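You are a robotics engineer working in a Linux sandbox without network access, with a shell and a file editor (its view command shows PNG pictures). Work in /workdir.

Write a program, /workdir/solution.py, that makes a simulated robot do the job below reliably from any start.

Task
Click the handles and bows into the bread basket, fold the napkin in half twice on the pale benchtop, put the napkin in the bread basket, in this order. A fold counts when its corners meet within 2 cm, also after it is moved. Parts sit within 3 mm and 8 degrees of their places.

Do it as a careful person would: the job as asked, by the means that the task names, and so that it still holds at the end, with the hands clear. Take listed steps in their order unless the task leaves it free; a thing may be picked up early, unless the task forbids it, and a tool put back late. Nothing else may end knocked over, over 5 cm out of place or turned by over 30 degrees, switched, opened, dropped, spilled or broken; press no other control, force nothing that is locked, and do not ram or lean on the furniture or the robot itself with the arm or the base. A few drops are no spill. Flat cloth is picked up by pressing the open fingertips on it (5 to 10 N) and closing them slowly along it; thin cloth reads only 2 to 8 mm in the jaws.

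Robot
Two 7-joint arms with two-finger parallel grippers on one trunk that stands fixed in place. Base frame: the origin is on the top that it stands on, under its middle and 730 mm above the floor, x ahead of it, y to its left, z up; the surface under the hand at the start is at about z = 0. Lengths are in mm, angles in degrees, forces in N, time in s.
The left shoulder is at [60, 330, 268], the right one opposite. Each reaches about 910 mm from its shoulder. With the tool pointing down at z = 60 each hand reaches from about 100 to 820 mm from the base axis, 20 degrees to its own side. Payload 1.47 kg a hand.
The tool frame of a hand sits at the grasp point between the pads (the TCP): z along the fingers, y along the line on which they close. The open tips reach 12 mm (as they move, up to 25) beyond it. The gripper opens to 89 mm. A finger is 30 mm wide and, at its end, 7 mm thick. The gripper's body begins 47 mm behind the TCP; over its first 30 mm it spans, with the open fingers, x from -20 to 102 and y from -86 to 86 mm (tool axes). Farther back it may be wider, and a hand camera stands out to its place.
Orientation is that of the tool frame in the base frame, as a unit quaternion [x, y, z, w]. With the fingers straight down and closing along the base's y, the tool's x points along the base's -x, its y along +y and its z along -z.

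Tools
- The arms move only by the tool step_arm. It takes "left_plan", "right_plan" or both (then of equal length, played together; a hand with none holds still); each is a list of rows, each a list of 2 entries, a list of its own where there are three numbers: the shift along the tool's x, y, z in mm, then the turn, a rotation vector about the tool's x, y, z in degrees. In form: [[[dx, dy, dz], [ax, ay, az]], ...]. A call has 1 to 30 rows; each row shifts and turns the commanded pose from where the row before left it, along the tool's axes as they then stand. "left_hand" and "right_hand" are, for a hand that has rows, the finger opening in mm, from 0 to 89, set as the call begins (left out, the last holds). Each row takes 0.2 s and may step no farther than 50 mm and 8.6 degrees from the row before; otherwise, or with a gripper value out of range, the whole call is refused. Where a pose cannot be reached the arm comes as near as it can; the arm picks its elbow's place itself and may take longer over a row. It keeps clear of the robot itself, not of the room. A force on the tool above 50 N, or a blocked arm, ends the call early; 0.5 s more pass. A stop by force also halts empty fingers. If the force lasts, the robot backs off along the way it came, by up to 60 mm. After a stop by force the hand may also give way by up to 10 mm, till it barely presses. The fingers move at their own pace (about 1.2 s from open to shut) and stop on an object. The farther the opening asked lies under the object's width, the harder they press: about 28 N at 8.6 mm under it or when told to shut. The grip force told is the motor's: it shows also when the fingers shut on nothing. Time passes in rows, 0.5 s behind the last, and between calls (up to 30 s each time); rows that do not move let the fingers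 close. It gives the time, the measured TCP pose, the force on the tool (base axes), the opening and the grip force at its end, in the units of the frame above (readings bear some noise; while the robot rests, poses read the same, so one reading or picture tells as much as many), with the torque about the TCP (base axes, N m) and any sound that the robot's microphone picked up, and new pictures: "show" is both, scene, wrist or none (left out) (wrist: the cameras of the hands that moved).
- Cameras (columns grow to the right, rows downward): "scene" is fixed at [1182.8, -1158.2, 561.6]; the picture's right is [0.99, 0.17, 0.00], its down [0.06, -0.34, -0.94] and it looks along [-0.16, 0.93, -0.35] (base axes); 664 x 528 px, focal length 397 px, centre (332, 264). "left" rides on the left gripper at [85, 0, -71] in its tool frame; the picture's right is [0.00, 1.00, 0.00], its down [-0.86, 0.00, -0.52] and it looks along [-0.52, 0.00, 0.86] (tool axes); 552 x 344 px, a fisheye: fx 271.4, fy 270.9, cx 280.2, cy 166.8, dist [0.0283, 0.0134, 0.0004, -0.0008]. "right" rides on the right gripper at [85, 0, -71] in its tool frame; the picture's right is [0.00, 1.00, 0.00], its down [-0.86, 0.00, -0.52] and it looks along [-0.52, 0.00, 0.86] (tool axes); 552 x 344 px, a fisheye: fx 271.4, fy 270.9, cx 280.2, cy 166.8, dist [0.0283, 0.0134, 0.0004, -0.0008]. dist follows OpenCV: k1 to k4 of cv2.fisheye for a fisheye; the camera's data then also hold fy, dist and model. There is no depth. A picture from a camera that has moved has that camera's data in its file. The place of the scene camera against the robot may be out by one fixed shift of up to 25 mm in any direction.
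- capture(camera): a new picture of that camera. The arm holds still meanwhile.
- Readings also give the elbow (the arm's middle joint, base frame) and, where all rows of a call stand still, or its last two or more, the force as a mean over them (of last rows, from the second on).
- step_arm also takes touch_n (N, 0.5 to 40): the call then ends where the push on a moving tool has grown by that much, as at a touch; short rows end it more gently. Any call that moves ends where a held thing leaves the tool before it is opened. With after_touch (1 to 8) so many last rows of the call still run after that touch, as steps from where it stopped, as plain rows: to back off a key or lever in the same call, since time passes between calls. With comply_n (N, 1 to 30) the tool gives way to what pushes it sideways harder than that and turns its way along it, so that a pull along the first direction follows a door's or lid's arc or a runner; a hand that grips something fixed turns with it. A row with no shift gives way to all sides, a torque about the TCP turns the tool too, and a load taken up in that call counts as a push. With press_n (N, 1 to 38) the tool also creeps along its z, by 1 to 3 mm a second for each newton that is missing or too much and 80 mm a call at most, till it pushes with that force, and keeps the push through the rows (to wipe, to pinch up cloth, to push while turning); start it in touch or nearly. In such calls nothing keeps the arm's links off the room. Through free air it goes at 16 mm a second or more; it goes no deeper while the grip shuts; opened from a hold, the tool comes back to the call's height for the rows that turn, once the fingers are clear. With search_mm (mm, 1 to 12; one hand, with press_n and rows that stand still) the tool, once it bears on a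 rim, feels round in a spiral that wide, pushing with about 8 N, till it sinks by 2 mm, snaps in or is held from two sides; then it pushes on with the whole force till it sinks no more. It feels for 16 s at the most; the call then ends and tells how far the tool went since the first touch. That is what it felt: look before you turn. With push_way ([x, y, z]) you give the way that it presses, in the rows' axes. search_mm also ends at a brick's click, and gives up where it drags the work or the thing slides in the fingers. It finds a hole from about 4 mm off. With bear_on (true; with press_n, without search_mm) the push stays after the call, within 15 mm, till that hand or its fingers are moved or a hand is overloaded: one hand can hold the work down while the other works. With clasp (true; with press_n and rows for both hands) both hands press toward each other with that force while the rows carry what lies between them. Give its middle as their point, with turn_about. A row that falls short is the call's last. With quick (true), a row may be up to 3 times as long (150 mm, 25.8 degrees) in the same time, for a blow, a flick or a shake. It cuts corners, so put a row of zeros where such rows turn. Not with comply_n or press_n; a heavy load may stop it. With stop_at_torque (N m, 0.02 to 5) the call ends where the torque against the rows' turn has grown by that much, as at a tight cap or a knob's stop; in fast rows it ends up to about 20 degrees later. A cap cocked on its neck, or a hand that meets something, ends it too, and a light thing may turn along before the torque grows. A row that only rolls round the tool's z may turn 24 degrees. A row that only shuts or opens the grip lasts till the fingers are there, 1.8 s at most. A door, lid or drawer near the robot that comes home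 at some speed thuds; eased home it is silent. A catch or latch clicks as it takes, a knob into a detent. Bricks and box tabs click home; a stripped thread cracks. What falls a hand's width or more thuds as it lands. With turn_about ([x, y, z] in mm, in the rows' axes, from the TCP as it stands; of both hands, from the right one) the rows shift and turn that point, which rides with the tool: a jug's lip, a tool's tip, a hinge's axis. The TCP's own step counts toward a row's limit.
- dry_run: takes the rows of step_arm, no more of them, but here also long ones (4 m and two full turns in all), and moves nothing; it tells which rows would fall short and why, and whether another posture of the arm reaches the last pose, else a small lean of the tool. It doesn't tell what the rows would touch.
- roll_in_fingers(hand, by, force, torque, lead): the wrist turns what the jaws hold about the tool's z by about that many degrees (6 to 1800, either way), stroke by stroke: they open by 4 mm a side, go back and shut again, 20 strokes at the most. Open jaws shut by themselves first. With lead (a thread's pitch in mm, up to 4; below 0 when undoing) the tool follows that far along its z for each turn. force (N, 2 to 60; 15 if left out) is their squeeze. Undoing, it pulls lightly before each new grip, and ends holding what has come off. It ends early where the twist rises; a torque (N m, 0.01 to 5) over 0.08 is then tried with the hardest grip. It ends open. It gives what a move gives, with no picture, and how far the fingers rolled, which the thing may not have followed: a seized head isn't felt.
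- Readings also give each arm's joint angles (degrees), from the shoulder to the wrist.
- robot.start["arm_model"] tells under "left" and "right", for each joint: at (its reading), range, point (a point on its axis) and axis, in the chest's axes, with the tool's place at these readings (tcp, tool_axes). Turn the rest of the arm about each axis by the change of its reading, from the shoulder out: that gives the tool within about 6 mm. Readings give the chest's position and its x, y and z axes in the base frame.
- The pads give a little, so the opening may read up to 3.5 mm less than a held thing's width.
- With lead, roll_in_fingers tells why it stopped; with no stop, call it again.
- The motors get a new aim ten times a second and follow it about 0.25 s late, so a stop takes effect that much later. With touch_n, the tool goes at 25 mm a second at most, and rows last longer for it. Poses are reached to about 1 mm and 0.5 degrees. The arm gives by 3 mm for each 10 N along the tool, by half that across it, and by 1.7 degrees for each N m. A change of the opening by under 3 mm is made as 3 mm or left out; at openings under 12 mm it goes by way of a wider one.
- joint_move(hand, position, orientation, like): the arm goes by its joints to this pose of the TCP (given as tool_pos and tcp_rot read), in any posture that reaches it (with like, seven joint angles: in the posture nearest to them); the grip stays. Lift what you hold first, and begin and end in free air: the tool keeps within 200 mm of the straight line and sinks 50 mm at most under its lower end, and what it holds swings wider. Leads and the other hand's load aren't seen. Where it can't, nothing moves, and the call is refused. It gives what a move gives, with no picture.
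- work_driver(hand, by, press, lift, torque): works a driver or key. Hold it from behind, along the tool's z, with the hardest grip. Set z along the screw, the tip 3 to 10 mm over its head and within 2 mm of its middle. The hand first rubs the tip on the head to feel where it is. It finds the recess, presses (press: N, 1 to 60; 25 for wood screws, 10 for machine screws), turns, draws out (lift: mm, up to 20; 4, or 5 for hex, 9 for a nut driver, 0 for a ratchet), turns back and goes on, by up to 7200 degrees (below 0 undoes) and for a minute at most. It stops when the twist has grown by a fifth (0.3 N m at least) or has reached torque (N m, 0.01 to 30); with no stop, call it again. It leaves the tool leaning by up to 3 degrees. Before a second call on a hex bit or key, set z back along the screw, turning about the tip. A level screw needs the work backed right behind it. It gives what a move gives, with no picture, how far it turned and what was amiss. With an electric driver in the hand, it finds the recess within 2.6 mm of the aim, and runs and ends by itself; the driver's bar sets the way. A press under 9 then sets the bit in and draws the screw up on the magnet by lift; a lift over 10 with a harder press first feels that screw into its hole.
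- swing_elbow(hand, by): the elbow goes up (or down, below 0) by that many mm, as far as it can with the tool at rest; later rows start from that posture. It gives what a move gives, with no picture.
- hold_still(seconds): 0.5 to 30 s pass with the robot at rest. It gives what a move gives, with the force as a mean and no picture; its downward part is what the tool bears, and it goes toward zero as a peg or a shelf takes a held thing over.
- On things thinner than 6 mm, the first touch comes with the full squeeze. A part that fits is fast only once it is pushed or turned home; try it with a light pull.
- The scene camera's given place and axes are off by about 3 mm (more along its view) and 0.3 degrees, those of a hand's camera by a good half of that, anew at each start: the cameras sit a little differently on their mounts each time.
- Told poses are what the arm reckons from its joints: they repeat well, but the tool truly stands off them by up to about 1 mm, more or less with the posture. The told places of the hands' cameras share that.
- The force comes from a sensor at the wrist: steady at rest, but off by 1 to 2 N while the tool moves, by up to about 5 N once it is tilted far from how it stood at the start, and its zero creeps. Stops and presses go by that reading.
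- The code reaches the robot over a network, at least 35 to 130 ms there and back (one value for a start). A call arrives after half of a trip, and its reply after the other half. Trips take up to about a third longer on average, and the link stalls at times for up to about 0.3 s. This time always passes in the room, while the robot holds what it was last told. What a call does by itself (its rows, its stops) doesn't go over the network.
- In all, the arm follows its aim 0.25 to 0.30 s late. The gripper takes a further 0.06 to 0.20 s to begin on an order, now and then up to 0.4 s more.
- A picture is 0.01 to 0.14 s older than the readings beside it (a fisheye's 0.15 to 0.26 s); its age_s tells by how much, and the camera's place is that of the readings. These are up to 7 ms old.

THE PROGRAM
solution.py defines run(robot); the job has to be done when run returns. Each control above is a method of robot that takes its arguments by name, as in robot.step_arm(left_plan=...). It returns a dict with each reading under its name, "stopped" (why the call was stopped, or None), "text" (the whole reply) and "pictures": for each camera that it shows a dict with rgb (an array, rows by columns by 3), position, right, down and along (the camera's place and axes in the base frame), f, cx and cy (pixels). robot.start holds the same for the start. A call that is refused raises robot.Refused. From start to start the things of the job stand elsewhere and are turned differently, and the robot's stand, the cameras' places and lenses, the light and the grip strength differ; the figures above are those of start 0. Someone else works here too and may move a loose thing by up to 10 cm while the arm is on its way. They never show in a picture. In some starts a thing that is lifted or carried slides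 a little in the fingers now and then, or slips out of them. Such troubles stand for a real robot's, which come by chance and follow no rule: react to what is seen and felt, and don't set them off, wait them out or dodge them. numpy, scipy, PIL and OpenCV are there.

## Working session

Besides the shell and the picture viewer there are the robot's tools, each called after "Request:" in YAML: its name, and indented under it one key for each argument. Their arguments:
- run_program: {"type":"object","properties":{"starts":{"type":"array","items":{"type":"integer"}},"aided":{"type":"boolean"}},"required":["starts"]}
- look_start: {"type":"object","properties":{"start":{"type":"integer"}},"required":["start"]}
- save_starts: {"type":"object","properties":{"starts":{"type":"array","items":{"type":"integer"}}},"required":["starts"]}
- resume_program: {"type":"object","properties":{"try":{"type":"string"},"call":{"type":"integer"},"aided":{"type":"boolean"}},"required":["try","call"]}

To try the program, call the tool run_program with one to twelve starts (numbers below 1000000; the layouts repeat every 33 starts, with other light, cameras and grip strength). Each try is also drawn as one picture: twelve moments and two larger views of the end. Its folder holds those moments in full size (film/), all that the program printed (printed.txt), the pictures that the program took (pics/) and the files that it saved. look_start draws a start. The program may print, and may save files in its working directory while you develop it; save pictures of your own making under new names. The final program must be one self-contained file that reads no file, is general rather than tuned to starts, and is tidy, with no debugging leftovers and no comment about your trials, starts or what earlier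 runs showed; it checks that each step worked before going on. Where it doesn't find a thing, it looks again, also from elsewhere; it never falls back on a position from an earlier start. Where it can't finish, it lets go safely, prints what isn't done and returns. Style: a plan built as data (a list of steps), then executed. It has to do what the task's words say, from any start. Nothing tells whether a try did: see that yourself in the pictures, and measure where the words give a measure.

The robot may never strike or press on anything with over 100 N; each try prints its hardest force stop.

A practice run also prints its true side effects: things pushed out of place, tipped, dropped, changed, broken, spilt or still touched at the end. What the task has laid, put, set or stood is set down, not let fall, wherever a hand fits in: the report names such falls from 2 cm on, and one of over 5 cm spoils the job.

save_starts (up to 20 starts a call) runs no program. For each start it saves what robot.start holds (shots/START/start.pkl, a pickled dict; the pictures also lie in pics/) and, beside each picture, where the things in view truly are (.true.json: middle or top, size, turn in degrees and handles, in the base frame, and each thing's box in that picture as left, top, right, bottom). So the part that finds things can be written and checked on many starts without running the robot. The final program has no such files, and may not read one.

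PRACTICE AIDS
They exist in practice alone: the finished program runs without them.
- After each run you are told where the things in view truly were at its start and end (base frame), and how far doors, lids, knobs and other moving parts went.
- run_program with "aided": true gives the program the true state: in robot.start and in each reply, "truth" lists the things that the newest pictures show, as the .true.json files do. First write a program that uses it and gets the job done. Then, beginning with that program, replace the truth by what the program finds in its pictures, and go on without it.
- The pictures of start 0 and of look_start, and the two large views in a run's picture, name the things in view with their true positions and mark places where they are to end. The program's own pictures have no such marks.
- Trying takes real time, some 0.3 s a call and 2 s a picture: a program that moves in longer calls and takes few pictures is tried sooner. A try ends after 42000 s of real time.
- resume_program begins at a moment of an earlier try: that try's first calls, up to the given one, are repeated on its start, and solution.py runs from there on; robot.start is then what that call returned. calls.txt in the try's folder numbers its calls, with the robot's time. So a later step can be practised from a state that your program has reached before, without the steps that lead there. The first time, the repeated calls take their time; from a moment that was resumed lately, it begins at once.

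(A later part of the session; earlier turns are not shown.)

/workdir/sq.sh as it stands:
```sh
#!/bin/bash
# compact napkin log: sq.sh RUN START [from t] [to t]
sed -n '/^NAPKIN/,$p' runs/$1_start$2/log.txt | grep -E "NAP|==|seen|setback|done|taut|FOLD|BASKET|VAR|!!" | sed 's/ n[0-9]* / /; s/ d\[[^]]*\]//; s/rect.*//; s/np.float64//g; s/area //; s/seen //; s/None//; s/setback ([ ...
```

```bash
cd /workdir; for s in 101 108 109 113; do echo "== $s"; ./sq.sh 127 $s | cut -c1-2500; done
```

```text
== 101

 NAPKIN 569.4 564,149,0,94,613,0,11,0,0,309,224,0
589 -120,226,1,-89,294,1,52,485,1,-127,380,1 .32 c3:2,.99,c2:1,.98,c0:1,.92 taut 147>208 2.0,2.0 by_pair
660 145,270,8,148,53,7,-159,45,2,-87,253,11 .85 put_down
679 145,270,9,148,53,7,-159,45,2,-70,254,1 .88 c1:3,.96,c3:87,.92,c0:37,.9 taut 249>253 2.0,2.0 by_pair
746 113,50,1,134,281,5,-122,231,25,-161,133,1 .76 put_down
762 113,50,1,134,285,6,-122,231,20,-161,133,1 .80 c0:2,.98,c3:25,.92,c2:82,.91 draw_aside
797 156,20,1,176,249,7,-113,212,1,-131,105,1 .81 c0:4,.95,c3:31,.95,c2:72,.93 309,F,F taut 276>297 2.0,2.0 by_hem
870 165,229,1,129,40,3,-179,63,1,-143,206,2 .79 c1:6,.98,c2:3,.97 314,T,F taut 191>271 2.0,3.1 by_pair by_side
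937 -90,345,23,157,294,14,139,19,1,-7,76,1 .79 put_down
959 -91,345,24,151,316,1,139,19,1,-7,76,1 .78 c2:4,.97,c0:8,.94,c1:6,.94,c3:88,.9 draw_aside
999 -86,330,24,165,315,1,159,20,1,13,65,2 .79 c1:3,.96,c2:4,.96,c0:16,.92 !! 1052.9 stopped in row 16 right hand: the held thing left the tool taut 171>325 2.0,.7 by_pair
1071 171,-25,-43,209,66,34,165,284,51,167,94,9 .37 c3:128,.92 taut 336>350 2.0,.7 on
1113 241,217,41,53,99,6,129,162,1,126,178,28 .36 c3:84,.93,c1:26,.93 put_down SB: would not open out put_down
1133 225,204,12,54,97,6,129,162,1,122,179,24 .31 c1:26,.92,c3:80,.91 dangle
1178 38,198,6,103,279,29,157,290,11,110,164,1 .18 c3:35,.87,c0:28,.86 put_down
1206 38,198,5,98,276,32,157,289,13,110,164,1 .23 c0:30,.85 taut 167>280 2.7,2.4 by_pair
1263 -122,306,26,-21,119,1,124,280,34,48,210,3 .40 c1:3,.98 taut 183>214 2.0,2.4 on
1308 -96,246,3,131,282,13,15,99,1,21,242,7 .43 c0:3,.91 taut 185>226 2.0,2.0 on
1367 144,74,1,86,286,22,-113,220,6,-160,74,1 .76 put_down
1389 144,74,1,82,287,19,-118,218,9,-160,74,1 .77 c3:4,.96,c0:3,.94,c2:77,.91 304,F,F taut 262>279 2.0,2.4 by_hem
1451 164,234,2,161,24,3,-146,28,1,-144,235,2 .88 c1:2,.97,c2:4,.96,c0:47,.96,c3:47,.93 311,T,T done: spread taut 268>282 2.0,2.0
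1529 166,22,1,165,21,10,-144,25,2,-144,23,1 .54 done: fold in half taut 137>136 4.4,3.7
1584 88,27,1,90,31,1,84,28,4,82,25,1 .28 FOLD2 10 T t1590 n159 done: fold it in half again
1604 88,27,1,90,31,1,84,28,4,82,25,1 .28 
1647 367,158,6,363,154,6,367,169,8,358,155,7 .27 BASKET 17 T t1652 n171 SB: again put_down
1666 367,158,6,363,154,6,367,169,8,358,155,7 .27 c0:4,.92,c2:211,.92,c3:148,.91,c2:144,.9 dangle
1706 50,97,11,4,176,1,-50,285,22,68,189,25 .30 c0:0,.95,c3:18,.91 taut 188>231 2.0,2.4 on
1750 127,45,8,-68,130,2,-52,261,7,126,295,23 .70 put_down
1763 127,45,8,-68,130,2,-50,262,7,128,309,9 .71 c0:6,.96,c3:21,.92,c1:67,.89 draw_aside
1810 159,22,3,-45,108,1,-27,232,9,150,283,8 .69 c0:1,.96,c3:22,.91,c1:63,.91 taut 214>224 2.0,2.7 by_pair
1866 125,267,10,-75,270,4,-97,50,6,107,43,1 .73 put_down
1881 129,277,6,-75,271,9,-97,50,6,107,43,1 .76 c0:35,.97,c3:1,.93,c2:56,.93 taut 225>249 2.4,2.0 by_pair
1944 138,21,2,-47,48,1,-78,281,19,147,284,2 .78 put_down
1966 139,22,2,-47,48,1,-79,344,10,145,284,3 .80 c0:3,.98,c3:23,.96,c1:60,.94,c2:11,.93 draw_aside
2010 98,-11,2,-81,30,1,-96,324,14,125,249,3 .84 c3:22,.96,c1:62,.95,c2:49,.92,c2:3,.91 !! 206.1 stopped in row 9 right hand: the held thing left the tool SB: has left the fingers
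== 108

 NAPKIN 534.0 568,152,0,99,616,0,2,0,0,313,225,0
549 -27,167,2,-2,222,1,197,373,2,42,309,1 .32 c2:2,.98,c3:120,.92,c0:1,.88,c0:75,.84 taut 143>183 3.2,2.0 by_pair
716 91,225,1,138,106,5,-163,59,1,-129,215,5 .67 c1:5,.98,c2:2,.98,c0:89,.96,c2:26,.94 311,T,F put_down
745 94,224,1,138,106,5,-163,59,1,-129,214,3 .72 c2:1,.98,c1:5,.98,c0:86,.91 310,T,F taut 273>289 2.0,2.0 by_hem
816 161,27,1,151,235,5,-156,234,2,-147,29,2 .88 c0:2,.98,c3:4,.98,c2:52,.95,c1:52,.93 312,T,T done: spread taut 268>278 2.0,2.5
890 162,25,3,154,28,1,-156,24,1,-148,24,3 .54 done: fold in half taut 136>144 2.0,2.5
945 78,28,1,7,43,1,-38,13,3,78,24,2 .30 FOLD2 117 F t950 n102 SB: again put_down
961 78,28,1,7,43,1,-38,13,3,78,24,2 .31 c3:2,.98,c0:151,.96,c1:153,.92 taut 151>242 2.5,2.5 put_down peel
1038 154,308,1,144,-1,9,-168,7,6,-123,308,24 1.09 c3:13,.97,c0:4,.97,c2:4,.93 taut 261>305 2.0,2.0 by_pair
1100 158,329,1,178,23,9,-132,-2,5,-148,286,19 1.08 put_down
1127 158,329,1,178,23,9,-132,-2,5,-147,298,1 1.08 c3:5,.98,c1:3,.97,c0:3,.93,c2:13,.93 taut 275>284 2.0,2.5 by_pair
1192 -151,298,1,157,298,17,158,13,3,-148,20,1 .94 put_down
1214 -151,298,1,151,324,1,158,13,3,-148,20,1 .97 c2:2,.97,c1:5,.95,c3:6,.94,c0:9,.93 313,F,T taut 281>292 2.0,2.0 by_hem
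1289 -159,27,2,149,23,1,157,232,7,-146,240,2 .89 c0:3,.98,c2:52,.97,c1:1,.97,c3:50,.97 311,T,T done: spread taut 270>280 2.5,2.0
1365 -153,27,12,157,21,2,162,20,1,-149,27,1 .54 done: fold in half taut 137>143 3.2,3.2
1419 79,21,14,87,36,5,78,17,1,75,22,2 .28 FOLD2 21 T t1425 n149 SB: again put_down
1436 79,21,14,87,36,5,78,17,1,75,22,2 .28 c1:216,.98,c1:138,.97,c3:152,.92,c0:2,.91 taut 149>228 2.0,2.5 put_down peel
1503 -72,295,2,-51,214,1,131,296,3,-83,260,18 .40 c2:8,.95,c1:94,.91,c0:42,.88 taut 116>103 2.8,6.8 by_pair !! 1555.4 stopped in row 3 left hand: the force on the tool passed its limit at 56 N the readings are from after the stop hand on the other arm; the com
1563 3,351,1,-12,66,1,53,113,9,17,312,8 .36 c1:1,.98,c0:49,.84 taut 203>271 2.5,2.0 on
1610 99,338,1,-143,295,15,-2,73,2,142,283,6 .58 c2:3,.96 taut 232>263 2.0,2.0 on
1652 -179,71,1,-139,279,1,150,281,16,112,27,1 .90 put_down
1674 -179,71,1,-109,318,22,147,290,16,112,27,1 .93 c2:18,.98,c0:3,.96,c3:4,.95 294,F,F taut 264>282 2.0,2.0 by_hem
1749 -151,234,2,-150,24,1,156,30,4,147,237,2 .88 c0:49,.97,c1:3,.96,c2:4,.96,c3:48,.96 311,T,T done: spread taut 270>281 2.0,2.0
1818 -141,23,1,-144,23,2,167,23,5,167,28,1 .53 done: fold in half taut 136>145 3.2,3.2
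1872 83,21,1,84,21,1,64,34,1,73,20,1 .28 FOLD2 24 T t1880 n190 SB: again put_down
1891 83,21,1,84,21,1,64,34,1,73,20,1 .27 c2:197,.97,c2:141,.95,c1:3,.93,c2:136,.92 taut 150>225 1.5,4.0 put_down peel
1965 -59,301,4,-60,304,4,127,268,1,-62,284,4 .29 c3:141,.92,c1:47,.92,c2:10,.89 draw_out
1998 -123,175,4,-115,166,4,43,246,1,-123,159,3 .25 c3:137,.91,c2:8,.89,c0:35,.89,c3:42,.87 taut 220>281 2.0,2.0 on
== 109

 NAPKIN 846.5 568,150,0,101,616,0,19,0,0,314,224,0
861 -55,168,1,-51,247,1,48,453,1,-79,321,1 .28 c2:3,.99,c3:2,.96,c0:2,.87 taut 148>183 6.5,1.9 by_pair
946 138,279,14,-8,66,1,-136,121,1,-43,263,25 .51 c2:1,.99,c1:2,.98,c0:21,.96 !! 992.6 stopped in row 19 left hand: the force on the tool passed its limit at 68 N the readings are from after the stop hand on the other arm; the comm SB: could not be carried: sto
1027 -72,231,3,7,172,1,35,153,1,-8,319,3 .29 c1:60,.97,c2:63,.95,c0:47,.93 taut 157>156 1.9,1.9 by_pair
1088 -71,246,24,77,189,2,8,261,45,107,203,1 .25 c1:55,.86 put_down
1106 -65,247,26,77,189,2,8,261,43,107,203,1 .26 c1:52,.87 dangle
1151 27,316,15,129,158,26,3,77,4,26,188,1 .32 c3:4,.94 taut 203>272 2.9,2.9 on
1197 162,387,1,-12,266,7,-171,290,12,66,123,1 .40 c3:2,.97,c2:56,.85 taut 235>249 2.4,2.4 on
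1242 131,22,1,-142,162,2,-147,297,11,155,281,13 .69 put_down
1264 131,22,1,-142,162,2,-146,296,12,154,285,6 .69 c1:2,.98,c0:3,.97,c3:22,.95,c2:9,.91 draw_aside
1310 162,37,1,-123,136,2,-136,296,14,162,276,5 .66 c3:22,.96,c1:4,.96,c2:11,.92 draw_out
1341 -41,46,1,-147,157,2,-99,341,21,52,88,6 .42 c3:22,.96,c1:5,.95 put_down
1366 -43,44,1,-147,157,2,-99,341,22,52,88,6 .40 c1:3,.97,c3:21,.96 taut 154>325 2.9,1.9 by_pair
1435 83,159,1,-189,260,1,3,233,1,138,295,1 .44 c0:1,.98,c3:2,.91,c3:125,.88 taut 237>260 1.9,1.9 on
1488 164,278,13,-123,234,6,-207,141,29,79,36,1 .78 put_down SB: would not open out put_down
1519 166,277,3,-123,234,6,-207,141,29,79,36,1 .78 c3:5,.98 draw_aside
1565 189,261,10,-79,169,6,-147,57,4,162,46,1 .74 c2:3,.97,c0:25,.91 taut 259>284 1.9,1.9 by_pair
1633 196,80,27,-72,39,2,-135,279,16,160,232,1 .74 put_down
1662 196,80,27,-72,39,2,-137,291,13,160,232,1 .79 c1:3,.98,c2:25,.95,c0:11,.91 draw_aside
1706 180,41,1,-125,17,2,-160,275,14,130,194,2 .84 c0:3,.98,c1:2,.98,c2:28,.91,c3:77,.9 306,T,T taut 287>298 1.9,1.9 by_hem
1785 180,242,3,-133,241,3,-135,32,1,175,34,1 .87 c1:50,.98,c3:3,.97,c2:4,.97,c0:49,.96 310,T,T done: spread taut 268>277 1.9,1.9
1853 177,25,1,-139,24,1,-140,23,2,170,25,3 .53 done: fold in half taut 134>139 3.1,3.6
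1908 110,32,2,108,29,3,109,31,4,112,44,1 .27 FOLD2 15 T t1915 n204 done: fold it in half again
1931 110,32,2,108,29,3,109,31,4,112,44,1 .27 
1976 359,142,10,358,145,12,366,160,9,377,148,8 .28 BASKET 20 T t1980 n216 SB: again put_down
1993 359,142,10,358,145,12,366,160,9,377,148,8 .28 c1:137,.91,c3:3,.9 dangle
2034 170,95,7,-37,116,4,-93,283,6,0,127,1 .31 c1:2,.97,c3:3,.9,c0:58,.9 taut 286>350 2.4,1.9 on
2080 218,251,96,30,130,4,-126,283,4,99,172,1 .54 c1:2,.98,c2:5,.94,c2:43,.91 taut 208>289 2.4,1.9 on
2123 158,230,3,-142,280,14,-124,27,1,184,51,1 .86 put_down
2146 158,230,3,-141,270,4,-124,27,1,184,51,1 .88 c3:3,.98,c2:1,.96,c1:23,.92 311,T,T taut 276>286 1.9,1.9 by_hem
2217 180,29,1,-132,36,4,-134,244,4,179,242,2 .88 c1:3,.98,c2:50,.98,c0:4,.97,c3:48,.96 315,T,T done: spread taut 268>275 1.9,1.9
2286 171,20,1,-143,29,4,-145,29,1,171,22,1 .53 done: fold in half taut 133>143 4.1,3.6
2341 94,36,1,95,29,6,93,26,2,90,27,1 .27 FOLD2 11 T t2346 n254 done: fold it in half again
== 113

 NAPKIN 711.7 556,415,0,-104,412,0,1,0,0,311,220,0
720 -6,259,9,-3,324,1,159,501,1,-21,421,1 .31 c2:1,.98,c0:5,.88,c3:2,.88,c0:72,.86 draw_out
759 93,12,1,70,103,1,178,312,1,27,187,1 .25 c2:4,.98,c3:3,.97 taut 170>282 2.0,2.0 on
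811 155,261,7,172,79,5,-129,39,2,-152,287,12 .83 put_down
848 155,261,7,172,79,5,-129,39,2,-155,283,1 .84 c2:3,.98,c1:2,.97,c0:63,.95 305,T,T taut 269>284 2.0,2.0 by_hem
915 163,35,2,155,234,5,-152,242,2,-149,37,1 .87 c3:0,.98,c0:1,.98,c2:55,.94 313,T,T done: spread taut 266>281 2.0,2.0
998 160,22,4,154,23,2,-157,23,1,-155,23,2 .54 done: fold in half taut 125>121 3.5,2.7
1073 52,39,1,51,18,1,60,15,2,58,18,3 .25 FOLD2 25 T t1078 n113 SB: again put_down
1091 52,39,1,51,18,1,60,15,2,58,18,3 .25 c1:145,.98,c3:2,.96,c0:136,.92 taut 150>265 2.0,2.3 put_down peel
1180 -185,76,2,125,47,1,146,249,1,-97,332,1 .84 c1:2,.98,c0:2,.98,c2:47,.91,c3:5,.89,c3:45,.88 312,T,T taut 282>296 2.3,2.3 by_hem
1252 -156,240,4,154,235,2,152,22,1,-160,32,2 .89 c2:0,.98,c3:2,.98,c1:51,.98,c0:52,.96 314,T,T done: spread taut 271>281 2.0,2.0
1344 -166,20,2,148,22,1,144,19,1,-165,25,3 .53 done: fold in half smooth
1391 -171,23,1,138,18,1,139,16,2,-166,22,3 .53 taut 125>122 3.1,2.7
1443 72,17,4,66,20,2,74,33,1,62,42,5 .27 FOLD2 27 T t1448 n143 SB: again put_down
1462 72,17,4,66,20,2,74,33,1,62,42,5 .27 c0:1,.97,c3:196,.97,c3:133,.96,c3:144,.94 taut 150>350 2.0,2.3 put_down peel
1542 60,147,5,183,297,25,6,108,1,-142,317,1 .51 c2:1,.97 draw_out
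1572 183,90,11,186,304,23,118,34,13,-65,91,1 .26 c1:56,.89,c1:8,.88 taut 198>224 2.3,2.7 on
1657 19,293,1,-137,252,1,132,318,1,-10,117,1 .37 c3:1,.96,c3:44,.9 taut 197>239 2.3,2.7 on
1705 -61,220,1,-114,243,1,-38,125,3,95,282,20 .40 c2:1,.98 put_down
1723 -62,220,1,-114,243,1,-38,125,3,103,308,19 .44 c2:1,.98,c3:55,.93,c1:27,.88 draw_out
1761 61,97,1,-3,58,1,121,33,15,145,254,19 .29 taut 140>169 2.0,2.7 on
1806 -140,184,5,-101,246,13,94,267,2,32,169,1 .34 c3:42,.92,c2:53,.9 taut 167>267 2.7,2.3 on
1855 -125,165,1,-150,254,2,20,147,4,122,287,41 .39 c2:1,.98,c0:1,.98 taut 167>216 2.7,2.0 on
1905 113,31,1,-139,42,1,-119,285,14,92,301,20 .71 put_down
1933 113,31,1,-139,42,1,-117,304,15,92,303,21 .75 c1:2,.98,c2:21,.97,c0:1,.95,c3:34,.88 draw_aside
1971 160,21,1,-92,6,1,-103,269,15,108,288,23 .77 c2:21,.96,c0:1,.95,c1:2,.94 taut 223>236 2.3,2.0 by_pair SB: would not open out put_down
2059 95,268,22,-120,313,30,-133,38,4,63,46,10 .76 c2:1,.96,c3:40,.93,c1:12,.92 taut 227>297 1.6,2.3 by_pair
2147 141,285,35,187,72,1,-119,48,1,-128,315,15 .87 put_down
2184 148,335,19,187,72,1,-119,48,1,-128,315,15 .92 c2:2,.97,c1:0,.97,c3:23,.89 307,T,T
```

```bash
cd /workdir; cat src/m_napkin.py
```

```text
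# ---------------------------------------------------------------- handling the napkin

NARROW_PINCH = 32         # takes the top layer
DOUBLE_PINCH = 44         # takes two layers
WIDE_PINCH = 58           # takes all layers
PLEAT = 1.4, 13           # what the jaws read on a pleat, at least and at most
NESTED = 3, 5             # the same on two pleats, one right inside the other
INSET = 16                # of a pinch at a corner: from one hem ...
LIP = 25                  # ... and from the hem that its ridge runs along
BROAD_LIP = 52            # leaves the corner flat, and a cuff that is heavy enough to fall open again
HEM_SPAN = 280            # between two hands that hold the ends of a hem
LONGEST_SPAN = 350
OPEN, TANGLED = 0.68, 0.28     # shares of its area that the napkin covers: at least, when it lies open, and at most, when tangled
# Ways of the hands, as depths from the bench's edge and heights. Drawn over the edge, a hem can't tuck under.
LAYING_OUT = [(130, 300), (70, 380), (-25, 350), (-25, 230), (90, 195), (240, 115), (287, 50)]
DANGLING = [(130, 370), (60, 370), (60, 320), (220, 160), (310, 50)]
FOLDING = [(90, 200), (-25, 195), (-25, 132), (45, 118), (140, 52), (160, 36)]
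# A way through the basket, as distances from its middle and heights.
OVER_THE_RIM = [(-160, 215), (-160, 150), (-90, 135), (-10, 105), (35, 55), (52, 40)]


class OutOfReach(Setback):
    """No way was found to begin a move, and nothing has been touched."""


class Pinch(NamedTuple):
    p: np.ndarray
    ridge: float          # heading of the pleat; it forms best along the weave
    width: float = NARROW_PINCH

    def poses(self):
        return [Pose(at_height(self.p, tip_depth(self.width)), pointing(self.ridge + flip)) for flip in (0, 180)]


class Hold(NamedTuple):
    """How the napkin hangs between both hands."""
    facings: dict         # of the hands' cameras, from the bench's length
    span: float


def tilted(pose, vector):
    """The pose turned about the shut fingertips."""
    tip = pose.to_base([0, 0, tip_depth(0)])
    return Pose(tip + turn(vector) @ (pose.p - tip), turn(vector) @ pose.R)


class NapkinWork:
    """Spreads the napkin, folds it twice and lays it in the basket."""

    def __init__(self, scene):
        self.scene, self.rig = scene, scene.rig
        self.left, self.right = self.rig.arms
        self.cloth = self.hem = None
        self.loose = None                      # once it is folded: the heading of its loose corners
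        self.made = []                         # the moves toward opening it, since it was last folded or shaken out
        self.spent = []                        # where the last hand let go while the other held on
        self.balked = []                       # the hands in front and the wrings with which the arms did not get across the strip

    @property
    def free_arms(self):
        return [arm for arm in self.rig.arms if not arm.stays]

    @property
    def keeper(self):
        return next((arm for arm in self.rig.arms if arm.stays), None)

    def look(self, distance=420, shifts=in_a_row(-100, 0, 100)):
        """Finds the napkin as it lies now, with a hand that doesn't hold it; gives the views."""
        for place in self.scene.places(self.scene.napkin_at):
            with contextlib.suppress(Setback):
                views, target = [], place
                for _ in range(3):
                    views += self.rig.look(target, distance, shifts, self.free_arms)
                    self.cloth = Cloth(views, level(place, self.scene.yaw))
                    self.scene.napkin_at = place = at_height(self.cloth.middle, 0)
                    if self.keeper or not len(self.cloth.cut):
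                        break
                    target = at_height(place + self.cloth.cut[len(self.cloth.cut) // 2], 0) / 2
                return views
            if self.keeper:
                break
        raise Setback("the napkin is nowhere to be seen")

    def find_corners(self):
        """Looks at the napkin, and once more at each tip in front that fewer than two views show."""
        views, area = self.look(), self.scene.area
        if self.keeper and self.cloth.cover > OPEN:
            return []
        for tip in self.cloth.tips():
            patch = Plan(level(tip, 0), (40, 40), 10).points
            if area.to_own(tip)[1] < area.to_own(self.cloth.middle)[1] and sum(view.shows(patch) for view in views) < 2:
                with contextlib.suppress(Setback):
                    views += self.rig.look(tip, 330, in_a_row(-60, 60), self.free_arms)
        self.cloth = Cloth(views, self.cloth.plan.frame)
        return agreeing(views, self.cloth.plan.frame)

    # ---- pinching

    def gather(self, grips, width, push=7):
        """Presses the open fingertips on the cloth, draws them together and eases off."""
        rig = self.rig
        rig.play({arm: [STILL] for arm in grips}, opening=width)
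        rig.glide_all({arm: [pose.lifted_to(tip_depth(width) - 8)] for arm, pose in grips.items()}, stride=5, touch_n=4)
        rig.play({arm: [STILL] * 4 for arm in grips}, press_n=push)
        rig.play({arm: [STILL] * 2 for arm in grips}, opening=0, press_n=push)
        rig.glide_all({arm: [arm.pose.shifted((7 + 0.3 * push) * UP)] for arm in grips})

    def pinch(self, arm, pose, width):
        for wider in (0, 8, 16):
            self.rig.reach(arm, pose.shifted(35 * UP), opening=width + wider)
            self.gather({arm: pose}, width + wider)
            if PLEAT[0] <= arm.opening < PLEAT[1]:
                return
            self.let_go([arm], width, rise=20)
        raise Setback("the fingers did not get hold of the napkin")

    def carry(self, paths, stride=22, **options):
        stopped = self.rig.glide_all(paths, stride=stride, **options)
        if min(arm.opening for arm in paths) < EMPTY:
            raise Setback("the napkin has left the fingers")
        if stopped and "touch_n" not in options:
            raise Setback(f"the napkin could not be carried: {stopped}")

    def let_go(self, arms, opening=34, rise=70):
        opening = max(opening, *(min(arm.opening + 8, WIDE) for arm in arms))
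        for _ in range(3):
            self.rig.play({arm: [STILL] * 2 for arm in arms}, opening=opening)
            if min(arm.opening for arm in arms) > opening - 6:
                break
            self.rig.glide_all({arm: [arm.pose.shifted(8 * UP)] for arm in arms})
        self.rig.glide_all({arm: [arm.pose.shifted(-rise * arm.pose.R[:, 2])] for arm in arms}, stride=20)
        for arm in arms:
            arm.stays = False

    def put_down(self):
        """Gets the empty hands out of the way, lays whatever hangs from the fingers on the bench and lets go."""
        rig, area = self.rig, self.scene.area
        for arm in rig.arms:
            arm.stays = EMPTY < arm.opening < 15
        for arm in rig.arms:
            with contextlib.suppress(Setback):
                rig.park(arm)
        holding = [arm for arm in rig.arms if arm.stays]
        if holding:
            aside, depth, z = area.to_own(np.mean([arm.pose.p for arm in holding], 0))
            if z > 140 or depth < 20:
                self.scene.napkin_at = area.to_base([0, 160, 0])
                shift = area.R @ [np.clip(aside, -90, 90) - aside, 240 - depth, 0]
                rig.glide_all({arm: [arm.pose.lifted_to(max(z, 240)), arm.pose.shifted(shift / 2).lifted_to(220)] for arm in holding}, stride=22)
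                rig.glide_all({arm: [self.clear(arm.pose.shifted(shift / 2).lifted_to(60))] for arm in holding}, stride=5, touch_n=12)
            self.let_go(holding)

    def clear(self, pose):
        """The pose, raised till the hand touches nothing that stands on the bench."""
        return pose if self.fits([pose], 36) else self.clear(pose.shifted(8 * UP))

    def fits(self, poses, opening):
        """Whether the hand touches nothing in these poses but the bench or the basket's floor."""
        poses = [pose.lifted_to(max(pose.p[2], 35)) if self.scene.basket_gap(pose.p) < 0 else pose for pose in poses]
        return all(room(pose, opening, self.rig.boxes) > 5 for pose in poses)

    # ---- with one hand

    def take_single(self, pinches, route):
        """Takes the napkin at the handiest of some pinches, given with their costs; route yields ways on, with theirs."""
        def ways(pinch):
            for arm, pose in itertools.product(self.rig.arms, pinch.poses()):
                if self.fits([pose], pinch.width) and np.isfinite(arm.strain(pose)):
                    yield from cheapest((cost + arm.strain(pose.lifted_to(LOW_TRAVEL_Z), pose, *onward), (arm, pinch, pose, onward))
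                                        for cost, onward in route(arm, pose) if self.fits(between(pose, *onward), 30))[:1]

        for _, (arm, pinch, pose, onward) in best_first(pinches, ways):
            if self.rig.try_travel(arm, pose, *onward):
                self.pinch(arm, pose, pinch.width)
                return arm, onward
        raise OutOfReach("no hand can take the napkin where it lies")

    def draw_out(self, ends):
        """Draws a bundle by its nearest end to where both hands get at it, no part of it past the bench's edge, and holds on."""
        area = self.scene.area
        front = area.to_own(self.cloth.outline)[:, 1].min()

        def route(arm, pose):
            depth = max(50, area.to_own(pose.p)[1] - front + 25)
            for (cost, aside), twist in itertools.product(enumerate((125, 70)), (0, 45, -45)):
                end = Pose(area.to_base([aside * arm.side, depth, 50]), turn([0, 0, twist]) @ pose.R)
                yield 2 * cost + abs(twist) / 45, [pose.lifted_to(65), end]

        pinches = [(area.to_own(end.p)[1] / 25 + end.doubt / 3, end.pinch(self.cloth.middle)) for end in ends]
        arm, onward = self.take_single(pinches, route)
        self.carry({arm: onward})
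        self.scene.napkin_at = onward[1].p + 150 * unit(onward[0].p - onward[1].p)
        arm.stays, self.spent = True, []

    def draw_aside(self, corners):
        """Draws the open napkin by a front corner, away from what keeps a hand off the other one."""
        area = self.scene.area

        def goal(p):
            return area.to_base([135 * np.sign(area.to_own(p)[0]), 55, 45])

        pinches = [corner_pinch(corner, corner.p - np.sign(area.to_own(corner.p)[0]) * area.R[:, 0])
                   for corner in corners if corner.score > 0.94 and area.to_own(corner.p)[1] < 90]
        pinches = [(-apart(pinch.p, goal(pinch.p)) / 5, pinch) for pinch in pinches if abs(area.to_own(pinch.p)[0]) < 115]
        arm, onward = self.take_single(pinches, lambda arm, pose: [(0, [pose.lifted_to(45), Pose(goal(pose.p), pose.R)])])
        self.lay({arm: onward}, 1)

    def dangle(self, ends):
        """Hangs the napkin from its top layer alone, so that tangles fall out, draws it out on the bench and holds on."""
        def route(arm, pose):
            facing = heading(-pose.R[:, 0]) - self.scene.yaw
            for span, twist in itertools.product((200, 40), (0, 90, -90)):
                yield (200 - span) / 100 + abs(twist) / 45, [pose.lifted_to(300), *self.track(arm, facing + twist, -span / 2, DANGLING[:3]),
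                                                             *self.track(arm, facing + twist, span, DANGLING[3:])]

        def cost(end):
            return end.doubt if self.loose is None else abs(wrap(heading(end.p - self.cloth.middle) - self.loose)) / 10

        pinches = [(cost(end), end.pinch(self.cloth.middle, deeper=25)) for end in ends]
        arm, onward = self.take_single(pinches + [(15, self.cloth.pinch_near(self.cloth.middle))], route)
        self.loose, self.made, self.scene.napkin_at = None, [], self.scene.area.to_base([0, 170, 0])
        self.carry({arm: onward}, stride=18)
        arm.stays, self.spent = True, []

    # ---- with both hands

    def eased(self, arm, pose, axis):
        """The pose, leant about an axis as far as eases the arm; upright where the fingertips are near the bench."""
        leant = {lean: tilted(pose, lean * axis) for lean in (range(-45, 46, 15) if pose.p[2] > 40 else [0])}
        return next(best_first([(2 + (lean / 28) ** 2, lean) for lean in leant],
                               lambda lean: [(min(arm.strain(leant[lean]), 1e3) - 2, leant[lean])]))[1]

    def track(self, arm, facing, span, stops):
        """A hand's poses through some depths and heights over the work area."""
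        area = self.scene.area
        poses = [area.carrying(Pose(np.array([arm.side * span / 2, depth, z]), pointing(facing))) for depth, z in stops]
        return [self.clear(self.eased(arm, pose, area.R[:, 0])) for pose in poses]

    def abreast(self, hold, stops):
        return {arm: self.track(arm, hold.facings[arm], hold.span, stops) for arm in self.rig.arms}

    def ways_abreast(self, grips, stops, wrings):
        """Yields the costs, paths and holds with which both hands can go from some grips through some stops."""
        arms = self.rig.arms
        left, right = (grips[arm][0].p for arm in arms)
        twist, span, middle = wrap(self.scene.yaw - heading(left - right)), apart(left, right), (left + right) / 2
        centre, halfway = at_height((middle + self.scene.area.to_base([0, stops[0][0], 0])) / 2, 0), turn([0, 0, twist / 2])

        def ways(option):
            arm, pose, wring = option
            facing = 90 * round(wrap(heading(-pose.R[:, 0]) + twist - self.scene.yaw) / 90) + wring
            path = [pose, pose.lifted_to(LOW_TRAVEL_Z), Pose(centre + halfway @ at_height(pose.p - middle, 200), halfway @ pose.R),
                    *self.track(arm, facing, span - abs(wring) / 6, stops[:1]), *self.track(arm, facing, max(span, 260), stops[1:])]
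            return [(arm.strain(*path), (abs(wring) / 20, path, facing))]

        options = [[(abs(wring) / 20, (arm, pose, wring)) for pose in grips[arm] for wring in wrings
                    if self.fits([pose], NARROW_PINCH) and np.isfinite(arm.strain(pose))] for arm in arms]
        if abs(twist) < 135 and all(options):
            for pair in itertools.product(*(itertools.islice(best_first(some, ways), 2) for some in options)):
                costs, paths, facings = zip(*(found for _, found in pair))
                yield sum(costs) + self.rig.strain(dict(zip(arms, paths))), dict(zip(arms, paths)), Hold(dict(zip(arms, facings)), span)

    def take_pair(self, choices, stops, wrings=(0,)):
        """Takes the napkin with both hands and lifts it. Each choice gives a cost and the pinches of the hands that are free."""
        rig = self.rig

        def ways(pinches):
            self.left.stays = self.right.stays = False
            grips = {arm: pinches[arm].poses() if arm in pinches else [arm.pose] for arm in rig.arms}
            return [(cost, (paths, hold, pinches)) for cost, paths, hold in self.ways_abreast(grips, stops, wrings) if cost < 30]

        def stand_over(arm, path):
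< truncated lines 273-341 >
... - b.p) - self.scene.yaw, 180)) > 50])

    def hang_on(self, pinches):
        keeper = self.keeper
        self.hang([(cost, {self.rig.other(keeper): pinch}) for cost, pinch in pinches])
        self.hand_over(keeper)

    def hand_over(self, giver):
        self.spent = [giver.pose.p]
        self.let_go([giver], 45)
        self.rig.other(giver).stays = True

    # ---- steps

    def next_moves(self, corners):
        """The moves that may open the napkin further as it lies, the best first, each with its arguments."""
        cover, ends = self.cloth.cover, loose_ends(self.cloth, corners, self.scene.area)
        hangs = [move for move in self.made if move in (self.hang_by_hem, self.hang_by_pair, self.hang_by_side, self.hang_on)]
        is_open = cover > OPEN
        stuck = len(hangs) >= (12 if is_open else 6 if cover > TANGLED else 1)
        if self.keeper:
            return [(self.hang_on, [] if is_open or stuck else next_pinches(ends, self.keeper.pose.p, self.spent)), (self.put_down,)]
        neighbours, others = pinch_pairs(ends, is_open)
        if stuck:
            moves = []
        elif is_open:
            promising = self.hem and (flat_behind(self.cloth, self.hem) or hangs[-1:] != [self.hang_by_hem])
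            moves = [(promising, self.hang_by_hem, self.hem),
                     (self.draw_aside not in self.made[-2:], self.draw_aside, corners),
                     (len(hangs) > 2 and {self.hang_on, self.hang_by_side}.isdisjoint(hangs[-2:]), self.hang_by_side, neighbours),
                     (self.hem, self.hang_by_hem, self.hem),
                     (True, self.hang_by_pair, neighbours + others)]
        elif self.loose is not None:
            loose = self.loose_corners()
            moves = [(self.scene.basket_gap(self.cloth.middle) > 0, self.hang_by_hem if len(loose) == 2 else self.peel, loose)]
        else:
            moves = [(True, self.hang_by_pair, neighbours),
                     (self.draw_out not in self.made[-2:], self.draw_out, ends),
                     (True, self.hang_by_pair, others)]
        return [move for fitting, *move in moves if fitting] + [(self.dangle, ends)]

    def spread(self):
        """Hangs the napkin from corner after corner, till it has hung from a straight hem and shows the opposite one straight."""
        self.scene.forget_heap()
        self.rig.flip_cost = 6
        for _ in range(12):
            corners = self.find_corners()
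            self.hem = front_hem(self.cloth, corners, self.scene.yaw) if self.cloth.cover > OPEN else None
            straight = [move == self.hang_by_hem for move in [None] + self.made]
            if self.hem and flat_behind(self.cloth, self.hem) and all(straight[-1 if is_neat(self.hem) else -3:]):
                return
            for move, *arguments in self.next_moves(corners):
                with contextlib.suppress(OutOfReach):
                    move(*arguments)
                    self.made.append(move)
                    break
            else:
                break
        self.hem = None

    def check_spread(self):
        if not self.hem:
            raise Setback("the napkin would not open out")

    def fold(self, hold):
        """Draws the line that the napkin hangs from taut, so that the halves fall flat together, and lays them on their side."""
        self.scene.napkin_at = self.scene.area.to_base([0, 95, 0])
        self.lay(self.abreast(self.draw_taut(hold, FOLDING[0], hold.span + 16, stride=1), FOLDING[1:]), 2)

    def fold_once(self):
        """Lifts the napkin by the ends of its centre line."""
        self.made = []
        ends = [self.cloth.centre_line_end(*corners) for corners in (self.hem, self.hem[::-1])]
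        hold = self.take_pair(self.or_farther_in(*(Pinch(p, heading(ends[0] - ends[1])) for p in ends)), FOLDING)
        self.loose = self.scene.yaw - 90
        self.fold(hold)

    def way_across(self, middle, span, front, wring, skew):
        """How both hands come to a line across the strip, lift it by that and turn abreast; with the hold that they then have.

        The hand behind stands askew to the line and turns by the wring less than that does, for its wrist may not get round."""
        paths, facings = {}, {arm: 90 + 90 * arm.side + (skew - front.side * wring) * (arm is not front) for arm in self.rig.arms}
        hold = Hold(facings, span - wring / 6)
        for arm, side in ((front, -1), (self.rig.other(front), 1)):
            pose = middle.carrying(Pose(np.array([0, side * span / 2, tip_depth(DOUBLE_PINCH)]), pointing(-90 * side + skew * (side > 0))))
            halfway = Pose(turned(middle, [0, 0, 45 * front.side]).to_base([0, side * hold.span / 2, 200]),
                           turn([0, 0, front.side * (45 - wring / 2 * (side > 0))]) @ pose.R)
            paths[arm] = [pose.shifted(100 * arm.side * middle.R[:, 0] + 20 * pose.R[:, 0]).lifted_to(LOW_TRAVEL_Z), pose.lifted_to(85), pose,
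                          pose.lifted_to(195), halfway, *self.track(arm, facings[arm], hold.span, FOLDING)]
        return paths, hold

    def stand_across(self, middle, span):
        """Brings both hands to either side of a line across the strip; gives the one in front, a way on for both and their hold."""
        rig = self.rig

        @functools.cache
        def ways(option):
            paths, hold = self.way_across(middle, span, *option)
            return [(rig.strain(paths), (*option[:2], paths, hold))]

        for _ in range(6):
            options = [(wring / 15 + abs(skew) / 2 + sum(6 * (arm is front) + 30 * (arm is front and other == wring) for arm, other in self.balked),
                        (front, wring, skew)) for front, wring, skew in itertools.product(rig.arms, (0, 30, 45, 60, 75, 90), (0, 7, -7, 15, -15))]
            for _, (front, wring, paths, hold) in itertools.islice(best_first(options, ways), 1):
                with contextlib.suppress(Setback):
                    if rig.try_travel(front, paths[front][0], onward=paths[front]):
                        rig.reach(front, paths[front][0])
                        rig.swing_to(rig.other(front), *paths[rig.other(front)])
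                        if rig.can_glide(paths):
                            return front, paths, hold
                self.balked.append((front, wring))
        raise OutOfReach("the two hands do not get at the strip")

    def smooth(self, middle):
        """Presses the shut fingers on the strip to both sides of a pleat and draws that out."""
        rig = self.rig

        def poses(aside, z):
            return {arm: [Pose(middle.to_base([arm.side * aside, 0, z or arm.pose.p[2]]), arm.pose.R)] for arm in rig.arms}

        rig.glide_all({arm: [arm.pose.shifted(92 * arm.side * middle.R[:, 0])] + pose for arm, pose in poses(92, 45).items()}, opening=0)
        rig.glide_all(poses(92, tip_depth(0) - 8), stride=5, touch_n=4)
        rig.play({arm: [STILL] * 4 for arm in rig.arms}, press_n=4)
        rig.glide_all(poses(126, None), stride=10, press_n=4)
        rig.glide_all(poses(126, LOW_TRAVEL_Z))

    def fold_again(self):
        """The same across the middle of the strip, once the hand at the hems feels both layers."""
        rig = self.rig
        for _ in range(5):
            strip, size = self.cloth.rectangle(self.scene.yaw)
            hems, crease = (self.cloth.halfway(strip.to_base([0, side * (size[1] / 2 - 25), 0]), heading(strip.R[:, 0])) for side in (-1, 1))
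            middle = level(at_height((hems + crease) / 2, 0), heading(crease - hems) - 90)
            front, paths, hold = self.stand_across(middle, size[1] - 23)
            rig.glide_all({arm: [path[1], path[2].lifted_to(45)] for arm, path in paths.items()}, opening=DOUBLE_PINCH)
            self.gather({arm: path[2] for arm, path in paths.items()}, DOUBLE_PINCH, push=20)
            if self.has_both_layers(front):
                break
            self.let_go(rig.arms, rise=45)
            self.smooth(middle)
            self.check_strip()
        else:
            raise Setback("the fingers did not get hold of both layers")
        self.carry({arm: path[3:6] for arm, path in paths.items()}, stride=15)
        self.loose = self.scene.yaw - 90 + 45 * front.side
        self.fold(hold)
        rig.glide_all({arm: [arm.pose.shifted(60 * arm.side * self.scene.area.R[:, 0]).lifted_to(LOW_TRAVEL_Z)] for arm in paths})

    def has_both_layers(self, front):
        return NESTED[0] <= front.opening < NESTED[1] and PLEAT[0] < self.rig.other(front).opening < NESTED[1]

    def put_in_basket(self):
        """Takes the folded napkin by its last fold and draws it into the basket over the front rim."""
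        self.scene.find_basket()
        self.look(330, in_a_row(-60, 60))
        square, size = self.cloth.rectangle(self.scene.yaw + 90)
        line = self.scene.basket.carrying(level([0, 0, 0], 90))
        pinch = Pinch(square.to_base([size[0] / 2 - 27, 0, 0]), heading(square.R[:, 1]), WIDE_PINCH)

        def route(arm, pose):
            grip = Pose(np.zeros(3), square.R.T @ pose.R)
            yield 0, [pose.lifted_to(190), *(line.carrying(grip.shifted([x, 0, z] - 15 * grip.R[:, 0])) for x, z in OVER_THE_RIM)]

        arm, onward = self.take_single([(0, pinch)], route)
        self.scene.napkin_at = line.p
        self.lay({arm: onward}, 3)

    def lay(self, paths, pause):
        """Carries the hanging napkin along some paths, lets it come to rest after some of their poses, and lets go."""
        self.carry({arm: path[:pause] for arm, path in paths.items()}, stride=15)
        self.rig.play({arm: [STILL] * 3 for arm in paths})
        self.carry({arm: path[pause:] for arm, path in paths.items()}, stride=15)
        self.let_go(list(paths))

    def loose_corners(self):
        """Of the rectangle that the folded napkin fills; the left one first."""
        frame, size = self.cloth.rectangle(self.scene.yaw)
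        outward = [np.array([x, y, 0]) for x in (1, -1) for y in (-1, 1)]
        return [Corner(frame.to_base(out * at_height(size, 0) / 2), heading(-frame.R @ out), 0, 1)
                for out in outward if unit(frame.R @ out) @ way(self.loose) > 0.6]

    def check_shape(self, length, most_share=1.085, most_notch=11):
        """Makes sure that the napkin lies as a full rectangle: a layer out of line enlarges it or leaves a notch at the loose corners."""
        self.look(330, in_a_row(-60, 60))
        size = self.cloth.rectangle(self.scene.yaw)[1]
        notch = max(apart(corner.p, self.cloth.outline).min() for corner in self.loose_corners())
        shares = size / [length, NAPKIN / 2]
        if shares.min() < 0.96 or shares.max() > most_share or notch > most_notch or self.cloth.area < 0.88 * size.prod():
            raise Setback(f"the layers do not lie in line: the napkin measures {size.round()}, with a notch of {notch:.0f}")

    def check_strip(self):
        self.check_shape(NAPKIN, most_notch=14)

    def check_square(self):
        self.check_shape(NAPKIN / 2)

    def check_in_basket(self):
        self.scene.find_basket()
        self.check_shape(NAPKIN / 2, most_share=1.1)
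        if self.scene.basket_gap(self.cloth.outline).max() > -10:
            raise Setback("the napkin is not well inside the basket")


# ---------------------------------------------------------------- choosing where to take the napkin

class End(NamedTuple):
    """A corner of the napkin, or a tip of its outline that may hide one."""
    p: np.ndarray
    doubt: float
    corner: Corner = None
    tip_pinch: Pinch = None

    def pinch(self, toward, deeper=0):
        return corner_pinch(self.corner, toward, INSET + deeper, LIP + deeper) if self.corner else self.tip_pinch


def corner_pinch(corner, toward, inset=INSET, lip=LIP):
    """The pinch has its ridge along the hem that leads toward a place."""
    side = 1 if wrap(heading(toward - corner.p) - corner.inward) > 0 else -1
    along, inward = corner.inward + 45 * side, corner.inward - 45 * side
    return Pinch(corner.p + inset * way(along) + lip * way(inward), along)


def loose_ends(cloth, corners, area):
    ends = [End(corner.p, 100 * max(0, 0.975 - corner.score), corner) for corner in corners[:4]]
    ends += [End(p, 9, None, cloth.pinch_near(p)) for p in cloth.tips() if all(apart(p, end.p) > 50 for end in ends)]
    return [end for end in ends if area.to_own(end.pinch(cloth.middle).p)[1] > 15]


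def pinch_pairs(ends, is_open):
    """Pairs of pinches with their costs: those at what seem to be neighbouring corners, and the others.

    A bundle has opposite corners at its two ends, and their neighbours along its sides."""
    neighbours, others = [], []
    for a, b in itertools.permutations(ends, 2):
        alike = a.corner and b.corner and a.corner.parity == b.corner.parity
        least, most = (190, 335) if is_open else (110, 255)
        if apart(a.p, b.p) > least:
            (others if alike or apart(a.p, b.p) > most else neighbours).append((a.doubt + b.doubt, (a.pinch(b.p), b.pinch(a.p))))
    return neighbours, [(cost + 15, pair) for cost, pair in others]


def next_pinches(ends, held, spent):
    """Pinches, with their costs, for a hand to join the one that holds on.

    After a hang, a corner lies free at the far end; a bundle that has been drawn out has them along its sides."""
    def cost(end):
        far = min(apart(end.p, p) for p in [held] + spent)
        if spent:
            return end.doubt + max(0, HEM_SPAN - far) / 15 if far > 80 and apart(end.p, held) > 160 else np.inf
        return end.doubt + 15 * (far > 235) if far > 110 else np.inf

    return [(cost(end), end.pinch(held)) for end in ends]


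def front_hem(cloth, corners, yaw):
    """The left and the right corner, as seen from the bulk of the cloth, of the hem in front, if that lies straight."""
    for left, right in itertools.permutations(corners, 2):
        along = heading(left.p - right.p)
        if (abs(apart(left.p, right.p) - NAPKIN) < 24 and min(left.score, right.score) > 0.92
                and max(abs(wrap(left.inward - along - 135)), abs(wrap(right.inward - along - 45)), abs(wrap(along - yaw)) / 2) < 20
                and apart(np.linspace(left.p, right.p, 20)[:, None], cloth.outline).min(1).max() < 25):
            return left, right
    return None


def is_neat(hem):
    """Whether neither corner of a hem curls up."""
    left, right = hem
    return left.parity != right.parity and apart(left.p, right.p) > NAPKIN - 3 and min(left.score, right.score) > 0.95


def flat_behind(cloth, hem):
    """Whether a good half of the napkin lies flat and whole behind a hem."""
    left, right = (corner.p for corner in hem)
    frame, half = level((left + right) / 2, heading(left - right)), apart(left, right) / 2
    rim = frame.to_base([(side * half, depth, 0) for side in (1, -1) for depth in range(0, 220, 20)] + [(x, 0, 0) for x in range(-120, 121, 40)])
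    return cloth.cover > 0.8 and half > NAPKIN / 2 - 6 and apart(rim[:, None], cloth.outline).min(1).max() < 18
```

```bash
cd /workdir; sed -n 268,345p src/m_napkin.py; cat src/x_steps.py; cat dev/g8.py
```

```text
            self.left.stays = self.right.stays = False
            grips = {arm: pinches[arm].poses() if arm in pinches else [arm.pose] for arm in rig.arms}
            return [(cost, (paths, hold, pinches)) for cost, paths, hold in self.ways_abreast(grips, stops, wrings) if cost < 30]

        def stand_over(arm, path):
            arm.stays = False
            arm.stays = any(rig.try_travel(arm, path[0].shifted(aside * arm.side * way(self.scene.yaw)).lifted_to(110), path[0].lifted_to(110),
                                           onward=path) for aside in (0, 70, 140))
            if arm.stays:
                rig.reach(arm, path[0].lifted_to(110))
            return arm.stays

        keepers = [arm.stays for arm in rig.arms]
        for _, (paths, hold, pinches) in itertools.islice(best_first(choices, ways), 6):
            for order in itertools.permutations(sorted(pinches, key=lambda arm: arm.parked)):
                self.left.stays, self.right.stays = keepers
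                if all(stand_over(arm, paths[arm]) for arm in order) and rig.can_glide({arm: path[:4] for arm, path in paths.items()}):
                    for arm in order:
                        self.pinch(arm, paths[arm][0], pinches[arm].width)
                    self.left.stays = self.right.stays = False
                    self.carry({arm: path[1:4] for arm, path in paths.items()}, stride=20)
                    return hold
        self.left.stays, self.right.stays = keepers
        raise OutOfReach("the two hands do not get at the napkin")

    def or_farther_in(self, left, right):
        """The choice of two pinches as they are and, for want of room, nearer to each other."""
        along = unit(left.p - right.p)
        return [((a + b) / 2, {self.left: left._replace(p=left.p - a * along), self.right: right._replace(p=right.p + b * along)})
                for a, b in itertools.product((0, 12, 24, 48), repeat=2)]

    def draw_taut(self, hold, stop, span, stride):
        """Draws the hands apart, to a span at the most, till the napkin pulls; gives the hold as it is then."""
        self.carry(self.abreast(hold._replace(span=span), [stop]), stride=stride, touch_n=4)
        return hold._replace(span=(self.left.pose.p - self.right.pose.p) @ self.scene.area.R[:, 0])

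    def hang(self, choices, lip=LIP):
        """Hangs the napkin taut between both hands and draws it onto the bench."""
        stops = [(depth - (lip - LIP) * (depth > 200), z) for depth, z in LAYING_OUT]
        hold = self.take_pair(choices, stops, wrings=(0, 90, -90))
        self.loose, self.scene.napkin_at = None, self.scene.area.to_base([0, 170, 0])
        hold = self.draw_taut(hold, stops[0], LONGEST_SPAN, stride=5)
        self.carry(self.abreast(hold._replace(span=hold.span - 6), stops[1:]))

    def hang_by_hem(self, hem):
        pinches = [corner_pinch(corner, other.p, INSET, BROAD_LIP) for corner, other in (hem, hem[::-1])]
        self.hang(self.or_farther_in(*pinches), BROAD_LIP)
        self.let_go(self.rig.arms, 45)

    def peel(self, corners):
        """Lifts the top corner off the twice folded napkin, as one turns a page, and hangs it from that and the next."""
        area, (corner,) = self.scene.area, corners
        side = np.sign(area.R[:, 0] @ (corner.p - self.cloth.middle))
        pinch = corner_pinch(corner, corner.p - side * area.R[:, 0], INSET + 3, BROAD_LIP)

        def route(arm, pose):
            end = Pose(at_height(pose.p + area.R @ [-120 * side, 90, 0], 70), turn([0, 0, 60 * side]) @ pose.R)
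            return [(0, [pose.lifted_to(70), end])] if arm.side != side else []

        arm, onward = self.take_single([(0, pinch)], route)
        self.loose, arm.stays = None, True
        self.carry({arm: onward})
        with contextlib.suppress(OutOfReach):
            self.hang([(0, {self.rig.other(arm): pinch})])
        self.put_down()

    def hang_by_pair(self, pairs):
        """The hand with the thinner pleat holds on."""
        self.hang([(cost, dict(zip(self.rig.arms, pair))) for cost, pair in pairs])
        self.hand_over(max(self.rig.arms, key=lambda arm: arm.opening))

    def hang_by_side(self, pairs):
        """A cuff along a side falls out only once that side hangs down."""
        self.hang_by_pair([(cost, (a, b)) for cost, (a, b) in pairs if abs(wrap(heading(a.p - b.p) - self.scene.yaw, 180)) > 50])

    def hang_on(self, pinches):
        keeper = self.keeper
        self.hang([(cost, {self.rig.other(keeper): pinch}) for cost, pinch in pinches])
# ---------------------------------------------------------------- the plan

PATIENCE = 6000      # the time after which no step is tried anew


class Step(NamedTuple):
    goal: str
    work: Callable        # does the step
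    check: Callable       # raises Setback if the result isn't right
    recover: Callable     # frees the hands after a setback
    tries: int
    back: int = 0         # how many steps to go back after a setback


def make_plan(scene, parts, napkin):
    return [
        Step("find the things on the bench", scene.survey, scene.check_found, parts.let_go, tries=3),
        *[Step(f"click in the {seat.name}", functools.partial(parts.click_in, seat),
               functools.partial(parts.check_clicked, seat), parts.recover, tries=16) for seat in SEATS],
        Step("spread the napkin", napkin.spread, napkin.check_spread, napkin.put_down, tries=30),
        Step("fold the napkin in half", napkin.fold_once, napkin.check_strip, napkin.put_down, tries=15, back=1),
        Step("fold it in half again", napkin.fold_again, napkin.check_square, napkin.put_down, tries=15, back=2),
        Step("lay it in the basket", napkin.put_in_basket, napkin.check_in_basket, napkin.put_down, tries=8, back=3),
    ]


def execute(rig, plan):
    """Works through the steps; gives those that remain undone."""
    index, setbacks = 0, [0] * len(plan)
    while index < len(plan):
        step = plan[index]
        rig.begin_try(again=setbacks[index] > 0)
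        try:
            step.work()
            step.check()
            print(f"done: {step.goal}")
            index += 1
        except (Setback, ValueError, IndexError) as setback:      # the last two where a picture shows nothing of use
            print(f"setback ({step.goal}): {setback}")
            with contextlib.suppress(Setback):
                step.recover()
            setbacks[index] += 1
            if setbacks[index] >= step.tries or rig.reply["t"] > PATIENCE:
                break
            index -= step.back
    return plan[index:]


def truegap(rig):
    for l in LOG[::-1][:6]:
        t=find(l['truth'],'napkin')
        if t: return max(gaps(np.array(t[0]['own_corners'])))
    return -1
@logged
def run(robot):
    global N_
    import traceback
    rig=Rig(robot); sc=Scene(rig); W=PartsWork(sc); N=N_=NapkinWork(sc); napkin_log(N); plan=make_plan(sc,W,N); LIMIT[0]=1000
    try: execute(rig,plan[:6]); report(sc)
    except TimeoutError: print('PARTS TIMEOUT'); W.let_go()
    TAG[0]='v'; t0=rig.reply['t']; LIMIT[0]=t0+END; print('NAPKIN',t0,ints(rig.bench.to_own([a.base for a in rig.arms]+[sc.area.p,sc.basket.p])))
    spread,f1,f2,basket=plan[6:]; OUT['checks']=[]
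    def checked(name,check):
        n=len(LOG)
        try: check(); ok=True
        except Setback as e: print('  check:',e); ok=False
        m=len(LOG); TAG[0]='corner'
        with contextlib.suppress(Setback,IndexError): rig.look(N.loose_corners()[0].p+30*way(N.loose+180),215,in_a_row(-50,50))
        TAG[0]='v'; g=truegap(rig); print('  '+name,g,ok,'t%.0f n%d'%(rig.reply['t'],len(LOG)))
        OUT['checks'].append(dict(name=name,gap=g,ok=ok,loose=N.loose,yaw=sc.yaw,basket=tuple(sc.basket),wide=LOG[n:m],close=LOG[m:])); return g
    def check2():
        if checked('FOLD2',N.check_square)>19: raise Setback('again')
    def check3(): checked('BASKET',N.check_in_basket); raise Setback('again')
    def traced(step):
        def work():
            try: step.work()
            except (ValueError,IndexError): traceback.print_exc(file=sys.stdout); raise
        return step._replace(work=work)
    print('LEFT',[s.goal for s in execute(rig,[traced(s) for s in(spread,f1,f2._replace(check=check2),basket._replace(check=check3))])])
END=1500
```

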